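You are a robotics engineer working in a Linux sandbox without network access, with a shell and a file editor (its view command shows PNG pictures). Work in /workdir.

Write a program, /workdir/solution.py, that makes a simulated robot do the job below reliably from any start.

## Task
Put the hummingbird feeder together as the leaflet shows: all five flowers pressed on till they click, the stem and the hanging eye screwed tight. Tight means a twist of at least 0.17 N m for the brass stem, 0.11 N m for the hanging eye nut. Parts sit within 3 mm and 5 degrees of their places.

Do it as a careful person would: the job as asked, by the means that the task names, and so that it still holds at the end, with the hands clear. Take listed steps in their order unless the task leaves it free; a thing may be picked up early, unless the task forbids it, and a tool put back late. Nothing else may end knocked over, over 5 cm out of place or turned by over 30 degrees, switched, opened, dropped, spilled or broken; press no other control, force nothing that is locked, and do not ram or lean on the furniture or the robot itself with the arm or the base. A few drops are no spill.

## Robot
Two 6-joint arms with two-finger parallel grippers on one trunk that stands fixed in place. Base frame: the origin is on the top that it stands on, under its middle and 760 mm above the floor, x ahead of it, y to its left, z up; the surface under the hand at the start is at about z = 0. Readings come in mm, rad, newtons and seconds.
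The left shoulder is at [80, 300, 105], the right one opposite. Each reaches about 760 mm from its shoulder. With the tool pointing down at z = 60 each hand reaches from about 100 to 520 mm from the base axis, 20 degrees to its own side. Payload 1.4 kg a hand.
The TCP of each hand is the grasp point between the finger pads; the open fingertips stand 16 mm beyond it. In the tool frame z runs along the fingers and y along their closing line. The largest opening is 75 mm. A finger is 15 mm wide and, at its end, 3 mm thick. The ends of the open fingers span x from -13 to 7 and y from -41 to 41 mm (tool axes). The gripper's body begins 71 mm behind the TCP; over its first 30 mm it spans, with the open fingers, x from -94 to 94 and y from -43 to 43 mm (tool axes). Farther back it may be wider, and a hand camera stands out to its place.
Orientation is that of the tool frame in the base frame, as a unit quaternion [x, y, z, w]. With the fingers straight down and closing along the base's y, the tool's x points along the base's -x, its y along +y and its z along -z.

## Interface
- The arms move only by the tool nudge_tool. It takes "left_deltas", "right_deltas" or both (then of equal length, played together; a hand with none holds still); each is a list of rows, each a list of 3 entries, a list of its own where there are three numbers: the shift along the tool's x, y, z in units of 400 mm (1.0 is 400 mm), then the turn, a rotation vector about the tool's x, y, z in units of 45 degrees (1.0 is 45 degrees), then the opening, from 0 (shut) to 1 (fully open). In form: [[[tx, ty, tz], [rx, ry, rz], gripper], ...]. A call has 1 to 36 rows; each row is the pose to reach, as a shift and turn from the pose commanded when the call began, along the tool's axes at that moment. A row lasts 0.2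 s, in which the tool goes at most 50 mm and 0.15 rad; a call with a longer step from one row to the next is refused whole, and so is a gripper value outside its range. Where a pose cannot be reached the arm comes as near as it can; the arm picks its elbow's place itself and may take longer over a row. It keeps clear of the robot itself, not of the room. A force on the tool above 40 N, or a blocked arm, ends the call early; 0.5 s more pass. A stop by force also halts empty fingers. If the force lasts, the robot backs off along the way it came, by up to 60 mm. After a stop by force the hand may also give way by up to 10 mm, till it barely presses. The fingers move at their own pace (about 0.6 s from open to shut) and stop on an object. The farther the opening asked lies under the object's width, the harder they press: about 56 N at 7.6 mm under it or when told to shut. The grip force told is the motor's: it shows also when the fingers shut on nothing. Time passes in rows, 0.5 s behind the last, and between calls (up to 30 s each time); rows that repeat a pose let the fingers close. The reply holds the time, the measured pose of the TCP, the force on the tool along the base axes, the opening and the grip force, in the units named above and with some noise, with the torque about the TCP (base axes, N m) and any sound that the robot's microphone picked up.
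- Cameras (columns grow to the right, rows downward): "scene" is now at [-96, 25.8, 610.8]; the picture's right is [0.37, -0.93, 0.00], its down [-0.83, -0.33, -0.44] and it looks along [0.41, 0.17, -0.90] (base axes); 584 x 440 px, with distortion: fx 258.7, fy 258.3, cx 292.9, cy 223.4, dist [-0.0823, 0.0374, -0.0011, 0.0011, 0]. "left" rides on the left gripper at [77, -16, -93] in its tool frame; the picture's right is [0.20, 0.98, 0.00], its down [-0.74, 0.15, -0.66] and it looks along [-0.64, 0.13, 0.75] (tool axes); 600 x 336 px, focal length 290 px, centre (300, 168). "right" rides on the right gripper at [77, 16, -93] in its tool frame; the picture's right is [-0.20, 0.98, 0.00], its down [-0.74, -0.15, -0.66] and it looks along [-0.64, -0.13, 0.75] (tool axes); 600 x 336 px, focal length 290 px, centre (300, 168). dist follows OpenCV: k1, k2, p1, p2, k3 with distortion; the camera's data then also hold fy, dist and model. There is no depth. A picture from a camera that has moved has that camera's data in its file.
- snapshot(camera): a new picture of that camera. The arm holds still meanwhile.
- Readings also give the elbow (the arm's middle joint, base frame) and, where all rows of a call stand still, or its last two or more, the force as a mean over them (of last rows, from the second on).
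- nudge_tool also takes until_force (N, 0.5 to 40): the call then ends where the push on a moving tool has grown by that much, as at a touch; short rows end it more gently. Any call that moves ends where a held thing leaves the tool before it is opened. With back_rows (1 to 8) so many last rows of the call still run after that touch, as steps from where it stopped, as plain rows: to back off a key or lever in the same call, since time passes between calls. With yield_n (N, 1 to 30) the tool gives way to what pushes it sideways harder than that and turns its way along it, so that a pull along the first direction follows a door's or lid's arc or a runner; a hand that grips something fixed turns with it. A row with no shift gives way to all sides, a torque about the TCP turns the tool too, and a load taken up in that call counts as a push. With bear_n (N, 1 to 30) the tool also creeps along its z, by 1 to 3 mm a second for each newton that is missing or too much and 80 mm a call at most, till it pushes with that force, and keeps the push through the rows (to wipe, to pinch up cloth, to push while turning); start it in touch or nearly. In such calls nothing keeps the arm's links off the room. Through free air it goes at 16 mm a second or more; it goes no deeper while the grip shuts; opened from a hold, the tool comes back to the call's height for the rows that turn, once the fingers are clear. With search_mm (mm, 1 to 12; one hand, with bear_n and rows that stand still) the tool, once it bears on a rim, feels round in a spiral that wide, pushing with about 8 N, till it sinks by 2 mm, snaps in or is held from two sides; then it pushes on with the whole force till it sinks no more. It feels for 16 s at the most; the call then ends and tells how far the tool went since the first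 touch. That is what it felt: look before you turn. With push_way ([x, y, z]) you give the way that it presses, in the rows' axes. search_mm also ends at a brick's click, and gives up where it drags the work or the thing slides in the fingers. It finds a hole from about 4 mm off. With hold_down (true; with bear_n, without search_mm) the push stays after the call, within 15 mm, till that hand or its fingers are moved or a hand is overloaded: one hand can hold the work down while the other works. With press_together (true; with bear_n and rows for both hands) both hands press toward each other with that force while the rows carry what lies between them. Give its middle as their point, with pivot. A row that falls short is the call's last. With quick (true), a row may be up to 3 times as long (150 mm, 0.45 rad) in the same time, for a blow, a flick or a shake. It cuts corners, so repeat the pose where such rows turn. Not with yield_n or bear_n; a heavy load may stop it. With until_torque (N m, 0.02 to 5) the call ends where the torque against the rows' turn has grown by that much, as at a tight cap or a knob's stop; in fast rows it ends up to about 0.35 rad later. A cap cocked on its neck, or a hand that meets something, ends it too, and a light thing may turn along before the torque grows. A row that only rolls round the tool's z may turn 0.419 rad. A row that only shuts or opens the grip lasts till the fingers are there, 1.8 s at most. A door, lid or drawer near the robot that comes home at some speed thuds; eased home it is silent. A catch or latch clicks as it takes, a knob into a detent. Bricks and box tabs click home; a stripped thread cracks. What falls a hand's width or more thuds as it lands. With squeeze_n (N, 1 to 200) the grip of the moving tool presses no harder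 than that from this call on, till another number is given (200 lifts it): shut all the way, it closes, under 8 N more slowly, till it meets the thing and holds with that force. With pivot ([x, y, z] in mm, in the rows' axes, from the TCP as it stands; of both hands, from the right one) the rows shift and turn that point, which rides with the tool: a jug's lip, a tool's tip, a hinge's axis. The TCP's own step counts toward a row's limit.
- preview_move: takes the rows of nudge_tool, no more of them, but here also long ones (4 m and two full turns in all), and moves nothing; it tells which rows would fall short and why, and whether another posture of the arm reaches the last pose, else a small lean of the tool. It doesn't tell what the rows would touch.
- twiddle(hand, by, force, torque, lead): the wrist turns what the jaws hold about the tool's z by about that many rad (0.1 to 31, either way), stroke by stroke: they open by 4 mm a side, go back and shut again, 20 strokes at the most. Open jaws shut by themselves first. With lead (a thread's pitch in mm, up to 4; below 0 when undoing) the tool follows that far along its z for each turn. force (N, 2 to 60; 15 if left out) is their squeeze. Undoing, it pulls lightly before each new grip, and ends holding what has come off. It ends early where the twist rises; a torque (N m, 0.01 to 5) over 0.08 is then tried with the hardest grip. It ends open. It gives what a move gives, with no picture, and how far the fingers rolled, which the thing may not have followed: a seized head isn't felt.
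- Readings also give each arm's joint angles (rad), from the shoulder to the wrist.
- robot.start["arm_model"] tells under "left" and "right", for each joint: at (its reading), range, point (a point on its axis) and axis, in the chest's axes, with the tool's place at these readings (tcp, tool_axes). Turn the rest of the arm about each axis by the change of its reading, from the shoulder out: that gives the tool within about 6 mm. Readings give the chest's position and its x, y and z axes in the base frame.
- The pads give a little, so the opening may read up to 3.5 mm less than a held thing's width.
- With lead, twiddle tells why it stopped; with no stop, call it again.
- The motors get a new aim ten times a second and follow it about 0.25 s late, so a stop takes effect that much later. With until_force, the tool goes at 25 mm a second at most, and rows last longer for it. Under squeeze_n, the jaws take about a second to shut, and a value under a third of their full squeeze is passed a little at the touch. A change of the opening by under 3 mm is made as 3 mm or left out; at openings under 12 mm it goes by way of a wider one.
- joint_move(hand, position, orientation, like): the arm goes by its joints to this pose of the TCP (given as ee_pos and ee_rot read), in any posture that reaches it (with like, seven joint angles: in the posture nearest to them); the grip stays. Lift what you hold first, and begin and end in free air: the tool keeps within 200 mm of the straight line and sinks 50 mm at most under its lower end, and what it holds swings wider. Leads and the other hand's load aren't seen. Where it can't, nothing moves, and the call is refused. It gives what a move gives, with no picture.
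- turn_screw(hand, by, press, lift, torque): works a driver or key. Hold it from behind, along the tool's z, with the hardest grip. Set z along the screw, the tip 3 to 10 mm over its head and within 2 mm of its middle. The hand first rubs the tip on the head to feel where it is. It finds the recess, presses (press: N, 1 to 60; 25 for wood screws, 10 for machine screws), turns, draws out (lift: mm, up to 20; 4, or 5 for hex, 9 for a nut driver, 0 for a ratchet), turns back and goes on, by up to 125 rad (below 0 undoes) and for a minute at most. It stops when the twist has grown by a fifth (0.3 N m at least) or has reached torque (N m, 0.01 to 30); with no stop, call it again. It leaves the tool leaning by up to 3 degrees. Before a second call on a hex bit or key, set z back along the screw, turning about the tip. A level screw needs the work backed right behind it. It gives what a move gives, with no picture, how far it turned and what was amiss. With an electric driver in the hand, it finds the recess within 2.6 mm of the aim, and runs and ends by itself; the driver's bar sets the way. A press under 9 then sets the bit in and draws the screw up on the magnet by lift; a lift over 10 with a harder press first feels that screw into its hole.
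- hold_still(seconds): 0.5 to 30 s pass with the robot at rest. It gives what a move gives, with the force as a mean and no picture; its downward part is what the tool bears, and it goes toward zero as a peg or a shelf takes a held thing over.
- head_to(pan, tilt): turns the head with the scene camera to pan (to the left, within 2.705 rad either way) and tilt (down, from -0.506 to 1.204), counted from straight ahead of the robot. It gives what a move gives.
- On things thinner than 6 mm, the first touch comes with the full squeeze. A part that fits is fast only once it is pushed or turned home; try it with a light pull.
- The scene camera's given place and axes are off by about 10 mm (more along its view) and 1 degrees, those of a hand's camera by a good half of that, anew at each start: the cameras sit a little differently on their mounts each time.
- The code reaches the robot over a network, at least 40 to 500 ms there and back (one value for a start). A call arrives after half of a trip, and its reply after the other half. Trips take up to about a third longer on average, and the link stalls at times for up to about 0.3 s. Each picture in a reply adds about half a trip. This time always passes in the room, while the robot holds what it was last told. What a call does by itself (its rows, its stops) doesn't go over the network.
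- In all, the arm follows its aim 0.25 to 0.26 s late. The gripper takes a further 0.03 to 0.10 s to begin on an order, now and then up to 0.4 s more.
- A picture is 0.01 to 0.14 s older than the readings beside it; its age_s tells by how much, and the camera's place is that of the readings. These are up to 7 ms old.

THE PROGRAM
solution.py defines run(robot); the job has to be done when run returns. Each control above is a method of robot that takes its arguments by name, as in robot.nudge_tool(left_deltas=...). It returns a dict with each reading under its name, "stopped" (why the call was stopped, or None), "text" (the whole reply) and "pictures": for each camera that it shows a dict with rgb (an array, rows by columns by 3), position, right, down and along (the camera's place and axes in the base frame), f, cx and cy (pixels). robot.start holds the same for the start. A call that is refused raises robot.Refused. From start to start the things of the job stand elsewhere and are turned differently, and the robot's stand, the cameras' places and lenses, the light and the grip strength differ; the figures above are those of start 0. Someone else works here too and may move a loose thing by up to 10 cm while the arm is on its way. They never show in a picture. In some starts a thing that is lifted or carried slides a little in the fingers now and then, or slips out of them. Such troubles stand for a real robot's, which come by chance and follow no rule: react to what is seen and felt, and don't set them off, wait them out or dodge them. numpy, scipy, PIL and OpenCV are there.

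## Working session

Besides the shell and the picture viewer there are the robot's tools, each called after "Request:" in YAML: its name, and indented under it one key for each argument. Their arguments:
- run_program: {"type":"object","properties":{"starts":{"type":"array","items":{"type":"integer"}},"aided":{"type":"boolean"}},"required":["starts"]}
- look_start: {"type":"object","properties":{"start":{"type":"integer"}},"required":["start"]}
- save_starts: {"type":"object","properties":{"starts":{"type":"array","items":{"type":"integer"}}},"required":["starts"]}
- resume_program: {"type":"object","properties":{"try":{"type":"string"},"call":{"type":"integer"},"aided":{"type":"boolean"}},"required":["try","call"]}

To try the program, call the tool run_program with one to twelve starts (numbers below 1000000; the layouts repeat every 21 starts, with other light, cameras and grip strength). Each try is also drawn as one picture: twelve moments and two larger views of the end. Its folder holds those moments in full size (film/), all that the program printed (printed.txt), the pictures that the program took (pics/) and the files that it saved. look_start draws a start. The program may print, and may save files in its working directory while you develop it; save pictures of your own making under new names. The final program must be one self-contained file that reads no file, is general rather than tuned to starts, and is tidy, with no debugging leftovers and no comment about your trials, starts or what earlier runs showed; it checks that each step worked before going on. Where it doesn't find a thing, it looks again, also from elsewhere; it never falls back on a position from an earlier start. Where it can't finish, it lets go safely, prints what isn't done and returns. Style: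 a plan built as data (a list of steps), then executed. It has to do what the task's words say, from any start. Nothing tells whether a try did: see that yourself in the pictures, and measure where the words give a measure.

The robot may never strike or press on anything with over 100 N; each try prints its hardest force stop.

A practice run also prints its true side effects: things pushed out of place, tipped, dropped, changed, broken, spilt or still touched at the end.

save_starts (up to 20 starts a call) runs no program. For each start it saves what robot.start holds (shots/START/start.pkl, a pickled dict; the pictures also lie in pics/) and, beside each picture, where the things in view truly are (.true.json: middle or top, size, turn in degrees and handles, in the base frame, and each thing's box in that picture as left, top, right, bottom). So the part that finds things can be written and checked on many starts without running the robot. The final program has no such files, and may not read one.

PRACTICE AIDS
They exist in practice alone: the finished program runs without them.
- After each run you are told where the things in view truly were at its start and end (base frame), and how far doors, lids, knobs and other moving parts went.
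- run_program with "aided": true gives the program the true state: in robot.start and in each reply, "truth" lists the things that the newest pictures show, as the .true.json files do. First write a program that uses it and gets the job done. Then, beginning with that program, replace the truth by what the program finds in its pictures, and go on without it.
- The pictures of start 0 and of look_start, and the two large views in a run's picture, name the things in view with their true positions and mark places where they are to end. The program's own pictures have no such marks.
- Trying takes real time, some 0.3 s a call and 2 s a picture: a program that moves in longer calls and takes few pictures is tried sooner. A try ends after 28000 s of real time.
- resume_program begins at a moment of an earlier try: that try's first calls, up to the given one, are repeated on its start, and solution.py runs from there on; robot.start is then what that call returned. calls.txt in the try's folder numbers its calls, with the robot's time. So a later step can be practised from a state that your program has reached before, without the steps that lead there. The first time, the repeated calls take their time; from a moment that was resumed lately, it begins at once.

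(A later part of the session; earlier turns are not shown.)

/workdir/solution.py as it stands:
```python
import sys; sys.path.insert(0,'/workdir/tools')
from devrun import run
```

```bash
cd /workdir; cat src/c_vision.py src/d_calib.py
```

```text
# ---------------------------------------------------------------- pictures

# One finger in the tool frame, y counted from its pad: the edges that the camera sees, and its bulk.
FINGER = np.array([[6.18, 3.12, 14.61], [6.53, 7.57, -11.75], [7.0, 23.16, -50],
                   [6.18, 0, 14.61], [-5.92, 0, 14.61], [-47.68, 2.52, -31]])
FINGER_EDGES = ((0, 1, 8, 1), (1, 2, 10, 1), (3, 4, 3, -1), (4, 5, 14, -1))
FINGER_KNEE = [[6.5, 7.6, -11.8], [6.5, 0, -11.8], [-30, 1.4, -11.8], [-30, 7.6, -11.8]]
FINGER_BULK = (np.array([[6.2, 3.1, TIP], [6.2, 0, TIP], [-5.9, 0, TIP], [-5.9, 3.1, TIP]] + FINGER_KNEE),
               np.array(FINGER_KNEE + [[7, 31, -69], [7, 0, -69], [-82, 3, -69], [-82, 20, -69]]))
PALM = np.array([[x, y, z] for x in (-94, 10) for y in (-45, 45) for z in (-68, -100)])
SIZE = (336, 600)


def sample(image, pixels):
    p = np.asarray(pixels, np.float32)
    values = ndi.map_coordinates(image, [p[..., 1].ravel(), p[..., 0].ravel()], order=1, mode="nearest")
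    return values.reshape(p.shape[:-1])


def nearest(image, pixels):
    cols, rows = np.moveaxis(np.clip(np.rint(pixels), 0, [SIZE[1] - 1, SIZE[0] - 1]).astype(int), -1, 0)
    return image[rows, cols]


def covered(mask, pixels):
    return nearest(mask, pixels) > 0


def blur(image, sigma):
    return cv2.GaussianBlur(image.astype(np.float32), (0, 0), sigma)


def circle(radius, count=32):
    return radius * np.array([heading(a) for a in np.arange(count) * 360 / count])


def paint(pieces, camera, mask=None):
    """The pixels covered by convex pieces."""
    mask = np.zeros(SIZE, np.uint8) if mask is None else mask
    for piece in pieces:
        corners = np.clip(camera.project(piece), -3000, 3000)
        cv2.fillConvexPoly(mask, cv2.convexHull(np.rint(corners * 16).astype(np.int32)), 1, shift=4)
    return mask


def hand_pieces(width):
    return [(piece + [0, width / 2, 0]) * [1, side, 1] for piece in FINGER_BULK for side in (1, -1)] + [PALM]


def find_edges(image, pixels, normals, reach):
    """Where the image rises most steeply along each normal, and how steeply."""
    t = np.arange(-reach - 1, reach + 1.01, 0.5)
    v = sample(image, pixels[:, None] + normals[:, None] * t[None, :, None])
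    g = v[:, 2:] - v[:, :-2]
    g, t = 0.25 * g[:, :-2] + 0.5 * g[:, 1:-1] + 0.25 * g[:, 2:], t[2:-2]
    k, i = np.clip(g.argmax(1), 1, len(t) - 2), np.arange(len(pixels))
    a, b, c = g[i, k - 1], g[i, k], g[i, k + 1]
    at = t[k] + 0.5 * np.clip(0.5 * (a - c) / np.minimum(a - 2 * b + c, -1e-9), -0.5, 0.5)
    return pixels + normals * at[:, None], b * ((b >= a) & (b >= c))


class View:
    """A hand picture with the readings it was taken at. The grey fingers give its white balance."""

    def __init__(self, arm, rgb):
        self.arm, self.rgb = arm, rgb
        self.read, self.q, self.width = arm.read_pose(), arm.joints(), arm.width()
        self.develop()

    def develop(self):
        hand = paint(hand_pieces(self.width), Camera(np.eye(4), self.arm.error))
        self.hidden = cv2.dilate(hand, np.ones((5, 5), np.uint8)) > 0
        grey = np.median(self.rgb[cv2.erode(hand, np.ones((25, 25), np.uint8)) > 0], axis=0) + 4
        r, g, b = np.moveaxis(blur(self.rgb, 0.6) * (grey.mean() / grey).astype(np.float32), 2, 0)
        self.ratio = {"red": np.log((r + 8) / (g + 8)), "yellow": np.log((g + 8) / (b + 8))}
        self.tint = {colour: 0.9 * np.tanh(ratio / 0.9) for colour, ratio in self.ratio.items()}
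        self.channels = r, g, b
        self.mask = {"red": (self.ratio["red"] > 0.55) & (self.ratio["yellow"] < 0.35),
                     "yellow": self.ratio["yellow"] > 0.55}
        self.solid = {colour: ndi.binary_fill_holes(ndi.binary_closing(mask, iterations=2) | mask)
                      for colour, mask in self.mask.items()}

    def tool(self, error=None):
        return self.arm.correct(self.read, self.q, error)

    def camera(self, error=None):
        return Camera(self.tool(error), self.arm.error if error is None else error)

    def sees(self, pixels):
        inside = (np.abs(pixels - CENTRE) < CENTRE - 2).all(-1)
        return inside & ~covered(self.hidden, pixels)


def round_spots(view, image, within, z, radius, ring):
    """Level round spots at height z that are brighter than all round them: centres and contrasts."""
    camera = view.camera()
    bump = blur(image, 1.3) - blur(image, 4.0)
    rows, cols = np.nonzero((bump == ndi.maximum_filter(bump, 5)) & (bump > 0.03) & within)
    centres = camera.at_height(np.c_[cols, rows], z)
    centres = centres[np.linalg.norm(centres - camera.position, axis=1) < 450]
    grid = np.c_[np.mgrid[-1:1.01:0.125, -1:1.01:0.125].reshape(2, -1).T * ring, np.zeros(289)]
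    grid = grid[np.linalg.norm(grid, axis=1) < ring]
    core, contrast = np.linalg.norm(grid, axis=1) < 0.6 * radius, np.zeros(0)
    for _ in range(4 if len(centres) else 0):
        inner = sample(image, camera.project(centres[:, None] + grid))
        outer = sample(image, camera.project(centres[:, None] + circle(ring, 16)))
        level, peak = np.median(outer, axis=1), inner[:, core].mean(1)
        w = np.clip((inner - level[:, None]) / np.maximum(peak - level, 1e-3)[:, None] - 0.3, 0, 0.5) + 1e-9
        centres = centres + w @ grid / w.sum(1)[:, None]
        contrast = peak - np.sort(outer, axis=1)[:, -2]
    keep = []
    for i in np.argsort(-contrast):
        apart = all(np.linalg.norm(centres[i] - centres[j]) > ring for j in keep)
        if apart and view.sees(camera.project(centres[i] + circle(radius, 8))).all():
            keep.append(i)
    return centres[keep], contrast[keep]


# ---------------------------------------------------------------- marks on the parts

TRAY_FLOOR = 4.0
EYE_Z = 14.5
SPIGOT_Z, SPIGOT_RING = 20.5, 51.0


def flower_eyes(view, z):
    """Centres of orange discs at height z that have yellow petals all round."""
    yellow = view.mask["yellow"]
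    centres, contrast = round_spots(view, view.ratio["red"], view.solid["yellow"], z, 4.4, 7.5)
    centres = centres[contrast > 0.2]
    petals = view.camera().project(centres[:, None] + circle(11, 16))
    seen = view.sees(petals)
    return centres[(covered(yellow, petals) & seen).sum(1) > 0.85 * seen.sum(1)]


def dark_dots(view, z):
    """Centres and contrasts of dark dots on red at height z, such as the spigots' bores."""
    dark = -np.log(blur(view.rgb[..., 0], 0.5) + 20)
    dots, contrast = round_spots(view, dark, ndi.binary_erosion(view.solid["red"], iterations=2), z, 2.2, 3.9)
    return dots[contrast > 0.06], contrast[contrast > 0.06]


def spigot_dots(view, z, slack):
    """The dark dots at height z that make the cover's ring of five."""
    dots, contrast = dark_dots(view, z)
    best, found = 0, np.zeros((0, 3))
    for a in dots:
        for b in dots:
            for apart in (72, 144):
                chord = np.linalg.norm(b - a)
                if abs(chord / (2 * SPIGOT_RING * np.sin(np.radians(apart / 2))) - 1) > slack / 40:
                    continue
                centre = (a + b) / 2 + np.cross(UP, b - a) / 2 / np.tan(np.radians(apart / 2))
                ring = centre + np.array([spin(UP, 72 * k) @ (a - centre) for k in range(5)])
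                gaps = np.linalg.norm(ring[:, None] - dots, axis=2)
                hit = gaps.min(1) < slack
                on_red = covered(view.solid["red"], view.camera().project(centre + circle(35, 12))).mean()
                score = (np.minimum(contrast[gaps.argmin(1)], 0.3) + 0.3 - 0.1 * gaps.min(1) / slack)[hit].sum()
                if hit.sum() >= 3 and on_red > 0.5 and score > best:
                    best, found = score, dots[gaps.argmin(1)[hit]]
    return found


# ---------------------------------------------------------------- calibration

def finger_outline(width, camera):
    """Points on the open fingers' outline in the tool frame, their pixels and outward normals."""
    points, ways = [], []
    for side in (1, -1):
        corners = (FINGER + [0, width / 2, 0]) * [1, side, 1]
        for a, b, count, sense in FINGER_EDGES:
            share = (np.arange(count) + 0.8) / (count + 0.6)
            points.append(corners[a] + share[:, None] * (corners[b] - corners[a]))
            ways.append(np.tile((corners[b] - corners[a]) * side * sense, (count, 1)))
    points = np.concatenate(points)
    pixels = camera.project(points)
    along = unit(camera.project(points + 1e-3 * np.concatenate(ways)) - pixels)
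    return points, pixels, np.c_[along[:, 1], -along[:, 0]]


def finger_misfit(edges, error):
    miss = Camera(np.eye(4), error).project(edges[:, :3]) - edges[:, 3:5]
    return (miss * edges[:, 5:]).sum(1) * min(1, np.sqrt(40 / len(edges)))


def fit_mount(views):
    """Finds the camera's place on the hand from the fingers. Returns it and the edges used."""
    images = [np.log(blur(v.rgb[..., 0], 0.6) + 25) for v in views]
    soft = [blur(image, 1.5) for image in images[:4]]
    grid = np.mgrid[-14:14.1, -14:14.1].reshape(2, -1).T
    best, error = -np.inf, None
    for depth in range(-24, 25, 4):
        trial = USUAL_ERROR.copy()
        trial[CAMERA][2] = depth
        camera, total = Camera(np.eye(4), trial), 0
        for view, image in zip(views, soft):
            points, pixels, normals = finger_outline(view.width, camera)
            moved = pixels - grid[:, None] * FOCAL / camera.local(points)[None, :, 2:]
            rise = sample(image, moved + 2 * normals) - sample(image, moved - 2 * normals)
            total = total + np.clip(rise, -0.1, 0.25).sum(1)
        if total.max() > best:
            trial[CAMERA][:2] = grid[total.argmax()]
            best, error = total.max(), trial
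    for reach in (6, 4, 2, 2):
        found = []
        for view, image in zip(views, images):
            points, pixels, normals = finger_outline(view.width, Camera(np.eye(4), error))
            pixels, rise = find_edges(image, pixels, normals, reach)
            found.append(np.c_[points, pixels, normals][rise > 0.04])
        edges = np.concatenate(found)
        error, _ = solve(lambda e: np.r_[finger_misfit(edges, e), 0.3 * (e - USUAL_ERROR) / ERROR_SPREAD], error, 0.5, 5)
    return error, edges


def group(points, gate):
    """Labels points so that those of one height within the gate of a group's middle share a label."""
    labels, middles = np.zeros(len(points), int), []
    for i, p in enumerate(points):
        gaps = [np.linalg.norm((p - m) * [1, 1, 100]) for m in middles]
        if not gaps or min(gaps) > gate:
            labels[i] = len(middles)
            middles.append(p)
        else:
            labels[i] = np.argmin(gaps)
            middles[labels[i]] = points[:i + 1][labels[:i + 1] == labels[i]].mean(0)
    return labels, np.array(middles)


def whitening(view, points, noise):
    """Weights for a view's pixel errors that allow for the play in the arm's joints."""
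    camera, tcp = view.camera(), view.tool()[:3, 3]
    _, jac = view.arm.forward(view.q, True)
    moves = [camera.project(points + play * (j[:3] + np.cross(j[3:] / 200, points - tcp))) - camera.project(points)
             for j, play in zip(jac.T, JOINT_PLAY)]
    moves = np.reshape(moves, (6, -1))
    values, vectors = np.linalg.eigh(moves.T @ moves + noise ** 2 * np.eye(2 * len(points)))
    return vectors / np.sqrt(values) @ vectors.T


def calibrate(arm, views):
    """Finds the errors with which flower eyes and spigot dots stay put from view to view.

    Returns how many sightings agree with that.
    """
    arm.error, edges = fit_mount(views)
    count = len(arm.error)
    for gate, noise in ((22, 1.5), (8, 0.3), (4, 0.1)):
        seen = []
        for view in views:
            view.develop()
            points = np.r_[flower_eyes(view, TRAY_FLOOR + EYE_Z), spigot_dots(view, SPIGOT_Z, min(gate, 7))]
            if len(points):
                seen.append((view, points, view.camera().project(points), whitening(view, points, noise)))
        if len(seen) < 3:
            return 0
        labels, marks = group(np.concatenate([s[1] for s in seen]), gate)
        labels = np.split(labels, np.cumsum([len(s[1]) for s in seen])[:-1])
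        pairs = {(a, b) for own in labels for a in own for b in own if a < b and min(marks[[a, b], 2]) > SPIGOT_Z - 1}
        a, b = np.array(sorted(pairs), int).reshape(-1, 2).T
        chords = 2 * SPIGOT_RING * np.sin(np.radians(np.where(np.linalg.norm(marks[a] - marks[b], axis=1) < 78, 36, 72)))

        def residuals(x):
            error, places = x[:count], np.c_[x[count:].reshape(-1, 2), marks[:, 2]]
            misses = [weights @ (view.camera(error).project(places[own]) - pixels).ravel()
                      for (view, _, pixels, weights), own in zip(seen, labels)]
            return np.r_[np.concatenate(misses), (np.linalg.norm(places[a] - places[b], axis=1) - chords) / noise,
                         finger_misfit(edges, error) / 0.25, (error - USUAL_ERROR) / ERROR_SPREAD]

        x, r = solve(residuals, np.r_[arm.error, marks[:, :2].ravel()], 4.0, 8)
        arm.error, labels = x[:count], np.concatenate(labels)
    return ((np.abs(r[:2 * len(labels)]).reshape(-1, 2).max(1) < 3.5) & (np.bincount(labels)[labels] > 1)).sum()
```

```bash
cd /workdir; cat src/e_shapes.py src/f_find.py
```

```text
# ---------------------------------------------------------------- the parts' shapes

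def lathe(*rings):
    """A convex turned piece from (height, radius) pairs."""
    return np.concatenate([circle(r, 72 if r > 40 else 24) + h * UP for h, r in rings])


def hoop(height, radius, wire):
    """An upright ring in the plane y = 0, as short convex pieces."""
    ball = np.r_[circle(wire, 8), circle(wire, 8)[:, [0, 2, 1]], circle(wire, 8)[:, [2, 0, 1]]]
    nodes = circle(radius, 12)[:, [0, 2, 1]] + height * UP
    return [np.r_[ball + a, ball + b] for a, b in zip(nodes, np.roll(nodes, 1, 0))]


@dataclass
class Shape:
    """Layers of one colour each, the foremost first, the angle at which it repeats, and its round marks.

    A layer without a colour only hides what is behind it.
    """
    layers: list
    period: float = 0.0
    marks: dict = field(default_factory=dict)

    def pieces(self, t=np.eye(4)):
        return [carry(t, piece) for _, pieces in self.layers for piece in pieces]


SHAPES = {
    "basin": Shape([("yellow", [lathe((37, 3.9), (68.5, 3.9), (69, 3.4))]),
                    ("red", [lathe((5, 11.63), (36.5, 11.63))])]),
    "cover": Shape([("red", [lathe((0, 79.2), (8.1, 79.2), (11.5, 76.3)), lathe((11, 14.3), (30, 14.3))])],
                   72, {"dot": circle(SPIGOT_RING, 5) + SPIGOT_Z * UP}),
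    "flower": Shape([("yellow", [lathe((0, 10.5), (14, 10.5))]
                      + [lathe((13.2, 6.75), (16.5, 6.75)) + p for p in circle(9.95, 6)])],
                    60, {"eye": EYE_Z * UP[None]}),
    "stem": Shape([("yellow", [lathe((0, 12.5), (14.2, 12.5), (19.6, 5.6)), lathe((19, 4.95), (52, 4.95)),
                               lathe((51.6, 4.95), (56.3, 11), (59.5, 11)),
                               lathe((59, 2.85), (97.3, 2.85), (97.6, 2.5))])]),
    "cup": Shape([("red", [lathe((0, 17.75), (6.1, 21.6), (7.5, 22.6), (24.2, 22.8)), lathe((20, 7.5), (27.5, 7.5))])]),
    "nut": Shape([("yellow", [lathe((0, 12), (11.2, 12), (16, 3))] + hoop(26.5, 10.85, 1.85))], 180),
}


# ---------------------------------------------------------------- fitting shapes to pictures

def outline(view, camera, shape, t, screens=()):
    """For each layer: its colour, the visible points of its outline and their inward normals."""
    front, layers = paint(screens, camera), []
    for colour, pieces in shape.layers:
        pieces = [carry(t, piece) for piece in pieces]
        points, normals = [], []
        for piece in pieces:
            pixels = camera.project(piece)
            hull = cv2.convexHull(pixels.astype(np.float32), returnPoints=False)[:, 0]
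            hull = np.r_[hull, hull[0]]
            sides = np.diff(pixels[hull], axis=0)
            length = np.r_[0, np.cumsum(np.linalg.norm(sides, axis=1))]
            at = np.arange(0.5, length[-1], max(2.0, length[-1] / 160))
            points.append(np.stack([np.interp(at, length, piece[hull, i]) for i in range(3)], 1))
            normals.append(unit(sides[np.searchsorted(length, at) - 1, ::-1]) * [-1, 1])
        points, normals = np.concatenate(points), np.concatenate(normals)
        pixels = camera.project(points)
        keep = ~covered(front, pixels + 2 * normals) & view.sees(pixels - normals) & view.sees(pixels + normals)
        front = paint(pieces, camera, front)
        keep &= ~covered(front, pixels - 2 * normals)
        layers.append((colour, points[keep], normals[keep]))
    return [layer for layer in layers if layer[0]]


def colour_edges(view, colour, pixels, normals, reach):
    """Where the colour sets in along each normal, and whether it does so clearly."""
    t = np.arange(-reach - 3, reach + 3.01, 0.5)
    line = pixels[:, None] + normals[:, None] * t[None, :, None]
    rgb, tint = np.stack([sample(channel, line) for channel in view.channels], -1), sample(view.tint[colour], line)
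    rise = tint[:, 7:-1] - tint[:, 1:-7]
    best = (np.linalg.norm(rgb[:, 5:-3] - rgb[:, 3:-5], axis=2) * np.clip(rise / 0.45, 0, 1) ** 2).argmax(1)
    i, k = np.arange(len(pixels)), np.clip(best, 2, rise.shape[1] - 3)
    around = rgb[i[:, None], k[:, None] + np.arange(9)]
    steps = np.einsum("ntc,nc->nt", np.diff(around, axis=1), unit(around[:, -1] - around[:, 0]))
    weight = np.maximum(steps, 0) ** 3 + 1e-9
    at = t[k] + weight @ np.arange(0.25, 4, 0.5) / weight.sum(1)
    return pixels + normals * at[:, None], (np.abs(best - k) < 2) & (rise[i, k] > 0.1) & (tint[i, k + 7] > 0.3)


def slide(views, shape, guess, reach, ways=np.eye(3)[:2], screens=()):
    """Shifts a shape to where its colours are most plainly inside its outline; gives that and a score."""
    steps = np.linspace(-reach, reach, 2 * int(min(reach / 1.3, 12)) + 1)
    grid = np.stack(np.meshgrid(steps, steps), -1).reshape(-1, 2) @ ways
    score = -1e-3 * np.linalg.norm(grid, axis=1)
    for view in views:
        camera = view.camera()
        for colour, points, normals in outline(view, camera, shape, guess, screens):
            pixels = camera.project(points[::2] + grid[:, None])
            inner, outer = (nearest(view.tint[colour], pixels + gap * normals[::2]) for gap in (2, -2))
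            score = score + (np.clip(inner - outer, -0.1, 0.3) - 0.1).sum(1)
    return shifted(guess, grid[score.argmax()]), score.max()


def sight_marks(view, shape, t, screens):
    """The shape's marks that are in sight, as (sort, index, pixel), and its turn that matches them."""
    camera, seen, turn = view.camera(), [], 0.0
    front = paint(screens, camera)
    for sort, marks in shape.marks.items() if lean_of(t) < 20 else ():
        z = carry(t, marks)[:, 2].mean()
        pixels = camera.project(dark_dots(view, z)[0] if sort == "dot" else flower_eyes(view, z))
        for pixel in pixels[~covered(front, pixels)]:
            eye, ray = carry(inverse(t), camera.position), camera.rays(pixel) @ t[:3, :3]
            place = eye + ray * (marks[0, 2] - eye[2]) / ray[2]
            if abs(np.linalg.norm(place[:2]) - np.linalg.norm(marks[0, :2])) < 4:
                seen.append((sort, place, pixel))
    if seen and "dot" in shape.marks:
        phases = np.array([5 * bearing(place) for _, place, _ in seen])
        turn = wrap(phases[(np.abs(wrap(phases - phases[:, None])) < 25).sum(1).argmax()]) / 5
    gaps = [np.linalg.norm(shape.marks[sort] - spin(UP, -turn) @ place, axis=1) for sort, place, _ in seen]
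    return [(sort, gap.argmin(), pixel) for (sort, _, pixel), gap in zip(seen, gaps) if gap.min() < 5], turn


@dataclass
class Fit:
    """A pose, the share of the outline that has an edge there, and the marks seen as (sort, index)."""
    pose: np.ndarray
    support: float = 0.0
    marks: tuple = ()


def fit(view, shape, t, spread, pivot=np.zeros(3), axes=np.eye(3), screens=()):
    """Moves a shape till its outline lies on the view's colour edges and its marks on those seen.

    The spread tells how far its pivot may be off along and about the axes (0: not at all).
    """
    spread, camera, marks = np.array(spread, float), view.camera(), []
    free, pivot = np.nonzero(spread)[0], carry(t, pivot)

    def placed(x):
        full = np.zeros(6)
        full[free] = x
        return shifted(turned(t, axes @ full[3:], 1, pivot), axes @ full[:3])

    def residuals(x):
        miss = camera.project(carry(placed(x), found[:, :3])) - found[:, 3:5]
        return np.r_[(miss * found[:, 5:]).sum(1), x / spread[free]]

    x = np.zeros(len(free))
    for stage, reach in enumerate((4, 3, 2, 2)):
        if stage == 2:
            marks, turn = sight_marks(view, shape, placed(x), screens)
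            t = t @ pose(spin(UP, turn))
        found, total = [], 0
        for colour, points, normals in outline(view, camera, shape, placed(x), screens):
            edges, good = colour_edges(view, colour, camera.project(points), normals, reach)
            found.append(np.c_[carry(inverse(placed(x)), points), edges, normals][good])
            total += len(points)
        count = sum(map(len, found))
        if count < 12:
            return Fit(t)
        found = np.concatenate(found + [[np.r_[shape.marks[sort][index], pixel, way] for way in np.eye(2)] * 12
                                        for sort, index, pixel in marks])
        x, r = solve(residuals, x, 0.3 * reach, 5)
    return Fit(placed(x), (np.abs(r[:count]) < 1.2).sum() / total, tuple(mark[:2] for mark in marks))


# ---------------------------------------------------------------- finding the parts

@dataclass
class Kind:
    """A part: the colour, height and radius of its bulk, the leans it can rest at, and how it is held.

    A hold is a height on the part and its width there; a second one is for the part upside down.
    The sway is how many degrees of tilt in the fingers its outline can be trusted to show.
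    """
    count: int
    colour: str
    core: float
    radius: float
    leans: tuple
    holds: tuple
    squeeze: float
    sway: float = 1.5


KINDS = {
    "basin": Kind(1, "red", core=14, radius=11.5, leans=(0,), holds=((27, 23.4),), squeeze=30),
    "cover": Kind(1, "red", core=8, radius=79, leans=(0,), holds=((22, 28.6),), squeeze=30),
    "flower": Kind(5, "yellow", core=10, radius=13, leans=(0, 66, 180), holds=((15.3, 31), (3, 20.5)), squeeze=30),
    "stem": Kind(1, "yellow", core=8, radius=11, leans=(0, 92), holds=((57.5, 21),), squeeze=200),
    "cup": Kind(1, "red", core=14, radius=20, leans=(0, 90, 180), holds=((19, 44.8), (12, 44.8)), squeeze=15),
    "nut": Kind(1, "yellow", core=7, radius=11, leans=(0, 90, 109), holds=((9, 22.8),), squeeze=30, sway=0),
}
ZONE = np.stack(np.meshgrid(np.arange(20, 500, 2.0), np.arange(-260, 560, 2.0), [0.0], indexing="ij"), -1)[:, :, 0]
PLAIN = 0.5


@dataclass(eq=False)
class Thing:
    """A part at a pose. Its work counts the presses or degrees that went into making it fast."""
    kind: str
    pose: np.ndarray
    upturned: bool = False
    fast: bool = False
    work: float = 0.0

    def points(self):
        return carry(self.pose, cloud(self.kind))

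    def pieces(self, frame=np.eye(4)):
        return SHAPES[self.kind].pieces(frame @ self.pose)

    def top(self):
        return self.points()[:, 2].max()

    def core(self):
        return carry(self.pose, KINDS[self.kind].core * UP)

    def grip(self):
        return carry(self.pose, KINDS[self.kind].holds[self.upturned][0] * UP)

    def width(self):
        return KINDS[self.kind].holds[self.upturned][1]


def lying(t):
    return 20 < lean_of(t) < 160


def faces(piece):
    return np.unique(ConvexHull(piece).equations.round(4), axis=0)


def outside(planes, points):
    """How far points lie outside a convex piece, at least."""
    return (points @ planes[:, :3].T + planes[:, 3]).max(-1)


@lru_cache
def cloud(kind):
    """Points that fill a part."""
    points = [circle(74, 96) + 28 * UP, np.zeros((1, 3))] if kind == "basin" else []
    for piece in SHAPES[kind].pieces():
        steps = [np.linspace(a, b, int((b - a) / 5) + 3) for a, b in zip(piece.min(0), piece.max(0))]
        grid = np.stack(np.meshgrid(*steps), -1).reshape(-1, 3)
        points += [piece, grid[outside(faces(piece), grid) < 0.01]]
    return np.concatenate(points)


def foot(kind, t):
    """The height of a part's lowest point."""
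    return carry(t, cloud(kind))[:, 2].min()


def come_to_rest(kind, t):
    """A part as it ends up when it is let go at a pose."""
    lean = min(KINDS[kind].leans, key=lambda a: abs(a - lean_of(t)))
    resting = righted(t, lean) @ t
    return Thing(kind, shifted(resting, (foot(kind, t) - foot(kind, resting)) * UP), upturned=lean == 180)


@lru_cache
def rests(kind, lean):
    """The poses in which a part rests on the table with this lean, its core over the origin."""
    period, poses = SHAPES[kind].period, []
    for roll in np.arange(4) * period / 4 if period else [0]:
        t = pose(spin([0, 1, 0], lean) @ spin(UP, roll))
        t = shifted(t, -Thing(kind, t).core() * [1, 1, 0] - foot(kind, t) * UP)
        poses += [pose(spin(UP, turn)) @ t for turn in (range(0, 360, 5) if 0 < lean < 180 else [0])]
    return np.array(poses)


def lumps(views, colours, z):
    """Middles and radii of the places at height z that have one of the colours from wherever they are seen."""
    cells, hits, misses = ZONE + z * UP, 0, 0
    for view in views:
        camera = view.camera()
        pixels = camera.project(cells)
        seen = view.sees(pixels) & (np.linalg.norm(cells - camera.position, axis=-1) < 480)
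        hits = hits + (seen & covered(sum(view.solid[colour] for colour in colours), pixels))
        misses = misses + (seen & ~covered(view.solid["red"] | view.solid["yellow"], pixels))
    depth = blur(2 * ndi.distance_transform_edt(ndi.binary_fill_holes((hits >= 2) & (hits > 1.4 * misses))), 0.8)
    peaks = (depth == ndi.maximum_filter(depth, 13)) & (depth > 3)
    return list(zip(cells[peaks], depth[peaks]))


def facing(views, point, count=4):
    """The nearest views that show a point."""
    showing = [v for v in views if v.sees(v.camera().project(point + circle(12, 6))).all()]
    return sorted(showing, key=lambda v: np.linalg.norm(v.camera().position - point))[:count]


def guesses(views, kind, place):
    """For each way to rest, the pose near a place that best matches the views, with its score."""
    points = cloud(kind)[np.random.default_rng(0).permutation(len(cloud(kind)))[:100]]
    offsets = np.r_[np.zeros((1, 3)), circle(2.5, 6), circle(5, 12)]
    images = [(np.minimum(view.tint[KINDS[kind].colour], 0.55), view.camera()) for view in views]
    for lean in KINDS[kind].leans:
        poses = pose(position=place) @ rests(kind, lean)
        spots = points @ poses[:, :3, :3].transpose(0, 2, 1) + poses[:, None, :3, 3]
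        tint = np.array([sum(nearest(image, camera.project(spots + offset)) for image, camera in images)
                         for offset in offsets]).sum(2)
        likely, axis = [], 2 if 0 < lean < 180 else 0
        for t in poses[np.argsort(-tint.max(0))]:
            if len(likely) < 6 and all(t[:3, axis] @ other[:3, axis] < 0.975 for other in likely):
                likely.append(t)
        t, score = max((slide(views, SHAPES[kind], t, 8 + KINDS[kind].radius / 6) for t in likely), key=lambda s: s[1])
        yield score, kind, t


def refine(view, kind, t, reach):
    """Fits a part that rests at a known height, within a reach of where it is thought to be."""
    shape = SHAPES[kind]
    t, _ = slide([view], shape, t, reach)
    rolls, turns = lying(t) and bool(shape.period), lying(t) or bool(shape.period)
    return fit(view, shape, t, [5, 5, 0, 20 * rolls, 0, 20 * turns], KINDS[kind].core * UP, spin(UP, bearing(t[:3, 2])))


def locate(views, kind, t):
    """Fits a part in each view and takes its place from where the lines of sight meet."""
    fits = sorted(((refine(view, kind, t, 4), view) for view in views), key=lambda pair: -pair[0].support)
    best, matrix, vector = fits[0][0], np.zeros((3, 3)), np.zeros(3)
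    for found, view in fits:
        core = Thing(kind, found.pose).core()
        sight = core - view.camera().position
        weight = found.support ** 4 / (sight @ sight) * (1.001 * np.eye(3) - np.outer(unit(sight), unit(sight)))
        matrix, vector = matrix + weight, vector + weight @ core
    if not fits[1][0].support:
        return Fit(t)
    t = shifted(best.pose, np.linalg.solve(matrix, vector) - Thing(kind, best.pose).core())
    return Fit(t, (best.support + fits[1][0].support) / 2)


def find(views, wanted, known=(), floors=(3,)):
    """Parts that rest at about one of the floors' heights, at most as many of each kind as wanted."""
    fits = []
    for colour, floor in product(("red", "yellow"), floors):
        for middle, radius in lumps(views, [colour], floor + 11):
            near = facing(views, middle)
            kinds = [k for k in +wanted if KINDS[k].colour == colour and 0.3 < radius / KINDS[k].radius < 2]
            found = [g for k in kinds if len(near) > 1 for g in guesses(near, k, middle - 11 * UP) if g[0] > 0]
            for _, kind, t in sorted(found, key=lambda g: -g[0])[:3]:
                fits.append((kind, locate(near, kind, t), floor))
    things = []
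    for kind, found, floor in sorted(fits, key=lambda f: 0.1 * (lean_of(f[1].pose) > 160) - f[1].support):
        thing = Thing(kind, found.pose, upturned=bool(lean_of(found.pose) > 160))
        apart = all(np.linalg.norm(t.points() - thing.core(), axis=1).min() > 7 for t in [*known, *things])
        level = -12 < foot(kind, found.pose) - floor < 12
        if found.support > PLAIN and apart and level and census(things)[kind] < wanted[kind]:
            things.append(thing)
    return things


def census(things):
    return Counter(thing.kind for thing in things)


def presence(view, thing, others):
    """Whether a part's colour fills its place; None if too much of that place is hidden."""
    colour, camera = KINDS[thing.kind].colour, view.camera()
    screens = [piece for other in others if KINDS[other.kind].colour == colour or other.top() > thing.top() + 5
               for piece in other.pieces()]
    own = paint(thing.pieces(), camera) > 0
    free = own & (paint(screens, camera) == 0) & ~view.hidden
    pixels = camera.project(thing.points())
    if free.sum() * (np.abs(pixels - CENTRE) < CENTRE).all(1).mean() <= 0.3 * own.sum():
        return None
    return bool(view.solid[colour][free].mean() > 0.5)
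```

```bash
cd /workdir; cat tools/devrun.py tools/harness.py tools/brief.sh; cat /tmp/s.py; ls runs/043_start63 runs/043_start63/film; cat runs/043_start63/dev.txt | cut -c1-400 | head -12
```

```text
"""runs the sources with logging; solution.py in development only imports this"""
import sys; sys.path.insert(0,'/workdir/tools')
from harness import *
F=build(); globals().update({k:v for k,v in F.__dict__.items() if not k.startswith('__')})
class D: views=[]; R=None; job=None; t0=0; stack=[]; out=None; stop=None
class Enough(Exception): pass
def log(*a):
    print(f'[{D.R.n}]',*a,file=D.out,flush=True)
def tr(v,*names):
    return ' '.join(f"{t['name'].split()[-1]}{[int(a) for a in t['centre']]}t{t['tilt']}y{t['yaw']:.0f}" for n in names for t in (getattr(v,'truth',None) or []) if t['name'].endswith('port' if n=='flower' else n))
def wrapm(cls,name,after=None,before=None):
    f=getattr(cls,name)
    def g(self,*a,**k):
        D.stack.append(name); pre=before(self,*a,**k) if before else None
        try: r=f(self,*a,**k)
        except (Trouble,D.R.Refused) as e:
            if not getattr(e,'seen',0): e.seen=1; log('TROUBLE',e,'in','>'.join(D.stack),'|',extra(D.R.last)); print(D.R.n,'>'.join(D.stack))
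            raise
        finally: D.stack.pop()
        if after: after(self,r,pre,*a,**k)
        return r
    setattr(cls,name,g)
    for s in PLAN:
        if s.finish is f: s.finish=g
        if s.bring is f: s.bring=g
    return g
def onlook(arm,v,pre):
    v.truth=D.R.last.get('truth'); v.n=D.R.n; v.tag='>'.join(D.stack); v.fits=[]; v.error=arm.error.copy(); D.views.append(v)
    for old in D.views[-45:-44]:
        for k in ('ratio','tint','channels','mask','solid','hidden'): old.__dict__.pop(k,None)
wrapm(Arm,'look',onlook)
_fit=F.fit
def fit2(view,shape,t,*a,**k):
    r=_fit(view,shape,t,*a,**k)
    if 'survey' not in D.stack or 'sight_feeder' in D.stack:
        name=next((n for n,s in SHAPES.items() if s is shape),'feeder')
        view.fits.append(dict(name=name,shape=shape if name=='feeder' else None,t=t,a=a,k=k,pose=r.pose,support=r.support,why=D.stack[-1]))
        if D.stack[-1]!='at_its_height' or r.support>0.4:
            log('  fit',D.stack[-1],name,'s%.2f'%r.support,r.pose[:3,3].round(1),'lean %.1f yaw %.0f'%(lean_of(r.pose),bearing(r.pose[:3,0])),'marks',''.join(s[0]+str(i) for s,i in r.marks),'|',tr(view,'basin' if name=='feeder' else name) if name!='flower' else '')
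    return r
F.fit=fit2
_pres=F.presence
def pres(view,thing,others):
    r=_pres(view,thing,others); D.pres.append(thing.kind[0]+{None:'?',True:'+',False:'-'}[r]); return r
F.presence=pres; D.pres=[]
_cal=F.calibrate
def cal(arm,views):
    r=_cal(arm,views); log('calibrated',r,arm.error); return r
F.calibrate=cal
def onsend(arm,r,pre,rows,**k):
    e=extra(arm.reply)
    if e and ('heard' in e.lower() or 'sound' in e.lower() or arm.reply['stopped']): log('   text',e[:200])
wrapm(Arm,'send',onsend)
def onhome(arm,r,pre,goal): log('  home miss',(arm.where()-goal)[:3,3],'bias',(r-goal)[:2,3],'calls',D.R.n-pre)
wrapm(Arm,'home_in',onhome,lambda s,g:D.R.n)
def things(j): return '; '.join(f'{t.kind}{t.pose[:3,3].round().astype(int).tolist()}l{lean_of(t.pose):.0f}' for t in j.loose)
wrapm(Job,'survey',lambda j,r,p,k:log('survey',things(j),'real %.0f'%(time.time()-D.t0)))
def onpick(j,r,p,thing,tool): log('picked',thing.kind,'az %.0f'%wrap(azimuth_of(tool)-j.arm.outward(tool[:3,3])),'tilt %.0f'%(180-lean_of(tool)),'w',j.arm.width(),'grip',j.held.grip().round(1))
wrapm(Job,'pick',onpick)
wrapm(Job,'sight_held',lambda j,r,p,v:log('  held grip',j.held.grip().round(1),'axis',j.held.pose[:3,2].round(3)))
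def onlower(j,r,p,step,az,off):
    log('lower',step.kind,'ON' if r else 'MISS','from rest',spin(UP,-az)@j.offset_from(step,step.rest),'dither',(spin(UP,-az)@off)[:2],'F',j.arm.reply['left_ft_force'])
wrapm(Job,'lower')
wrapm(Job,'astray',lambda j,r,p,step:log('seated',step.kind,'ASTRAY'*bool(r),'from rest',j.offset_from(step,step.rest),'F',j.arm.reply['left_ft_force']))
wrapm(Job,'regrip',lambda j,r,p,th,tool:log('  regrip w',j.arm.width(),'miss',(j.arm.where()-tool)[:3,3].round(1),'before: twist %.2f az %.0f work %.0f'%p),lambda j,th,tool:(j.arm.twist(),wrap(azimuth_of(j.arm.where())-j.arm.outward(th.grip())),th.work))
_tw=Arm.twist
def tw(arm):
    r=_tw(arm)
    if D.stack and D.stack[-1]=='tighten': log('  twist %.2f'%r,'M',arm.reply['left_moment'][2],'az %.1f'%azimuth_of(arm.where()))
    return r
Arm.twist=tw
wrapm(Job,'tighten',lambda j,r,p,*a:log('tighten',r))
for n in ('travel','look_at','stand_up','fetch','align','align_cover','set_on','stand_basin','take_hold','sight_feeder','free_hand','let_go','close_on','at_its_height','look_at_feeder','take_stock','withdraw','tour'): wrapm(Job,n)
wrapm(Job,'find_feeder',lambda j,r,p:log('find_feeder',len(r),j.feeder[0].pose[:3,3]))
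wrapm(Job,'put_down',lambda j,r,p,*a:log('put_down',r.kind,r.pose[:3,3],'lean %.0f'%lean_of(r.pose),'tilt %.0f'%(180-lean_of(j.arm.where()))))
wrapm(Job,'inspect',lambda j,r,p:log('inspect',''.join(D.pres),'views',len(D.views)-p),lambda j:D.pres.clear() or len(D.views))
wrapm(Job,'upending',lambda j,r,p,t:log('upending',None if r is None else (r[1],r[0][:3,2])))
for n in ('clip','screw'): wrapm(Job,n,lambda j,r,p,th,st:log('fast',th.kind,'push',j.arm.push,'F',j.arm.reply['left_ft_force']))
def ondo(j,r,p,step):
    log('DONE',step.text,'t',j.arm.reply['time'],'real %.0f'%(time.time()-D.t0),tr(D.views[-1],step.kind,'basin'))
    n=len(PLAN)-len(j.steps_left()); dump(f'job{n}.ck',(j,D.R.n))
    if D.stop and n>=D.stop: raise Enough
wrapm(Job,'do',ondo)
def save_all():
    for v in D.views:
        for k in ('ratio','tint','channels','mask','solid','hidden'): v.__dict__.pop(k,None)
    dump('views.pkl',D.views); dump('log.pkl',D.R.log)
def run(robot,resume=None,patience=4,stop=None):
    D.R=Logged(robot); D.t0=time.time(); D.out=open('dev.txt','w'); F.PATIENCE=patience; D.stop=stop
    try:
        if resume is None: F.run(D.R)
        else:
            job,D.R.n=get(resume[0],f'job{resume[2]}.ck',resume[1]); job.arm.robot=D.R
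            execute(job); job.withdraw(); print('left',[s.text for s in job.steps_left()])
    except Enough: pass
    finally: save_all(); print('real %.0f s'%(time.time()-D.t0))
"""dev harness: logging robot + loader of the concatenated sources"""
import sys,glob,pickle,types,time,traceback,numpy as np
np.set_printoptions(suppress=True,linewidth=200,precision=2)
def source(upto='z'):
    return '\n\n\n'.join(open(f).read().strip() for f in sorted(glob.glob('/workdir/src/[a-z]_*.py')) if f.split('/')[-1][0]<=upto)+'\n'
def build():
    m=types.ModuleType('feeder'); sys.modules['feeder']=m
    for f in sorted(glob.glob('/workdir/src/[a-z]_*.py')): exec(compile(open(f).read(),f,'exec'),m.__dict__)
    return m
KEYS=('time:','left_','right_','chest','head pan','left joints allow','right joints allow','truth')
def extra(r): return ' | '.join(l for l in r['text'].split('\n') if l.strip() and not l.startswith(KEYS))[:500]
class Logged:
    def __init__(s,robot): s._r=robot; s.start=robot.start; s.Refused=robot.Refused; s.log=[]; s.n=0; s.last=robot.start
    def __getstate__(s): return {'n':s.n}
    def __getattr__(s,name):
        if name.startswith('_'): raise AttributeError(name)
        def call(**kw):
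            s.n+=1
            r=getattr(s._r,name)(**kw); s.last=r
            s.log.append(dict(n=s.n,name=name,kw=kw,r={k:v for k,v in r.items() if k!='pictures'})); return r
        return call
def dump(name,obj): pickle.dump(obj,open(name,'wb'))
def get(run,name,start='*'): return pickle.load(open(glob.glob(f'/workdir/runs/{run:03d}_start{start}/{name}')[0],'rb'))
#!/bin/sh
# usage: brief.sh run [start]
for d in /workdir/runs/$(printf %03d $1)_start${2:-*}; do echo "== $d"; grep -v "  fit \|held grip\|home miss\|heard: snap\|  regrip\|^\[[0-9]*\] inspect.* views 1$\|\] picked flower\|\] fast flower" $d/dev.txt | sed 's/port\[.*//; s/stops so far: [^|]*|//' | cut -c1-${W:-125}; done
import sys; sys.path.insert(0,'/workdir/tools')
from show import *
run,start=int(sys.argv[1]),int(sys.argv[2]); V=get(run,'views.pkl',start)
ns=eval(sys.argv[3]); size=int(sys.argv[4]) if len(sys.argv)>4 else 420
save('a.png',grid([showfits(byn(V,n),size=size) if byn(V,n).fits else bright(byn(V,n).rgb)[::-1,::-1] for n in ns],int(sys.argv[5]) if len(sys.argv)>5 else 3))
runs/043_start63:
calls.txt
dev.txt
film
film.png
log.pkl
pics
printed.txt
solution.py
views.pkl

runs/043_start63/film:
00_0s.png
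01_15s.png
02_23s.png
03_42s.png
04_47s.png
05_59s.png
06_67s.png
07_79s.png
08_85s.png
09_97s.png
10_114s.png
11_124s.png
[32] calibrated 23 [ 0.   -0.1   5.77 -0.36  2.39 -5.02  0.77  1.63 -2.47  0.3  -0.61 -0.25 -0.68 -0.83]
[32] survey cup[280, 238, 4]l0; flower[207, 200, 4]l0; flower[146, 199, 4]l0; flower[206, 262, 4]l0; flower[160, 136, 4]l0; stem[279, 141, 4]l0; flower[144, 261, 4]l0; nut[209, 139, 4]l0; basin[196, -136, 0]l0; cover[153, 432, 0]l0 real 121
[34]   fit pick basin s0.49 [ 193.9 -140.7    0. ] lean 0.0 yaw 0 marks  | basin[217, -129, 35]t0y30
[34] TROUBLE the basin is not where it was in do>stand_basin>fetch>pick | taken
[36] TROUBLE the arm fell short in take_stock>free_hand | left hand out of reach, approached as far as the arm can: row 5 (row 5: the arm would meet the other arm; short by 9.0 mm and 0.0 rad)
[38] TROUBLE the arm fell short in take_stock>free_hand | left hand out of reach, approached as far as the arm can: row 1 (row 1: the arm would meet the other arm; short by 5.0 mm and 0.0 rad)
[40] TROUBLE the arm fell short in take_stock>free_hand | left hand out of reach, approached as far as the arm can: row 1 (row 1: the arm would meet the other arm; short by 5.0 mm and 0.0 rad)
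[42] TROUBLE the arm fell short in withdraw>free_hand | left hand out of reach, approached as far as the arm can: row 1 (row 1: the arm would meet the other arm; short by 5.0 mm and 0.0 rad)
```

```bash
cd /workdir; python3 /tmp/s.py 43 63 "34," 600 1; cat tools/show.py; python3 - <<'E'
import cv2,numpy as np,glob
a=cv2.imread('view/a.png'); b=cv2.imread('runs/043_start63/film/10_114s.png'); 
f=sorted(glob.glob('runs/043_start63/pics/*left*.png'))[-1]; c=cv2.imread(f); print(f,a.shape,b.shape,c.shape)
H=600
r=lambda i: cv2.resize(i,(int(i.shape[1]*H/i.shape[0]),H))
cv2.imwrite('view/b.png',np.vstack([cv2.resize(np.hstack([r(a),r(b)]),(1400,600)),cv2.resize(c,(1400,784))]))
E
```

```text
import sys; sys.path.insert(0,'/workdir/tools')
from harness import *
from logs import *
F=build(); globals().update({k:v for k,v in F.__dict__.items() if not k.startswith('__')})
def zoom(v,items,size=300,pad=8,edges=True,text='',k=None):
    """items: (shape,pose[,screens])"""
    if not hasattr(v,'ratio'): v.develop()
    c=v.camera(); P=[];E=[np.zeros((0,2))]
    for it in items:
        for col,pts,n in outline(v,c,it[0],it[1],*it[2:]):
            p=c.project(pts); P.append(p)
            if len(p): e,g=colour_edges(v,col,p,n,2); E.append(e[g])
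    P=np.concatenate(P)
    if not len(P): P=np.array([[0,0],[599,335.]])
    lo=np.maximum(P.min(0)-pad,0).astype(int); hi=np.minimum(P.max(0)+pad,[599,335]).astype(int)
    k=k or size/(hi-lo+1).max()
    im=cv2.resize(bright(v.rgb,0.6,1.2)[lo[1]:hi[1]+1,lo[0]:hi[0]+1],None,fx=k,fy=k,interpolation=cv2.INTER_CUBIC)
    for pts,col in ((P,(0,255,255)),)+(((np.concatenate(E),(0,0,255)),) if edges else ()):
        for p in pts: cv2.circle(im,tuple(int(a) for a in (p-lo+.5)*k),1,col,-1)
    im=im[::-1,::-1].copy(); cv2.putText(im,text,(3,14),0,.45,(0,0,0),2);cv2.putText(im,text,(3,14),0,.45,(255,255,255),1); return im
def fitshape(f): return f['shape'] or SHAPES[f['name']]
def byn(V,n): return next(v for v in V if v.n==n)
def showfits(v,sel=None,**k):
    v.arm.error=np.r_[v.error,0,0][:14]
    return zoom(v,[(fitshape(f),f['pose'],f['k'].get('screens',())) for f in v.fits if sel is None or sel(f)],text=f"{v.n} "+' '.join('%.2f'%f['support'] for f in v.fits),**k)
runs/043_start63/pics/049_left.png (600, 316, 3) (400, 640, 3) (336, 600, 3)
```

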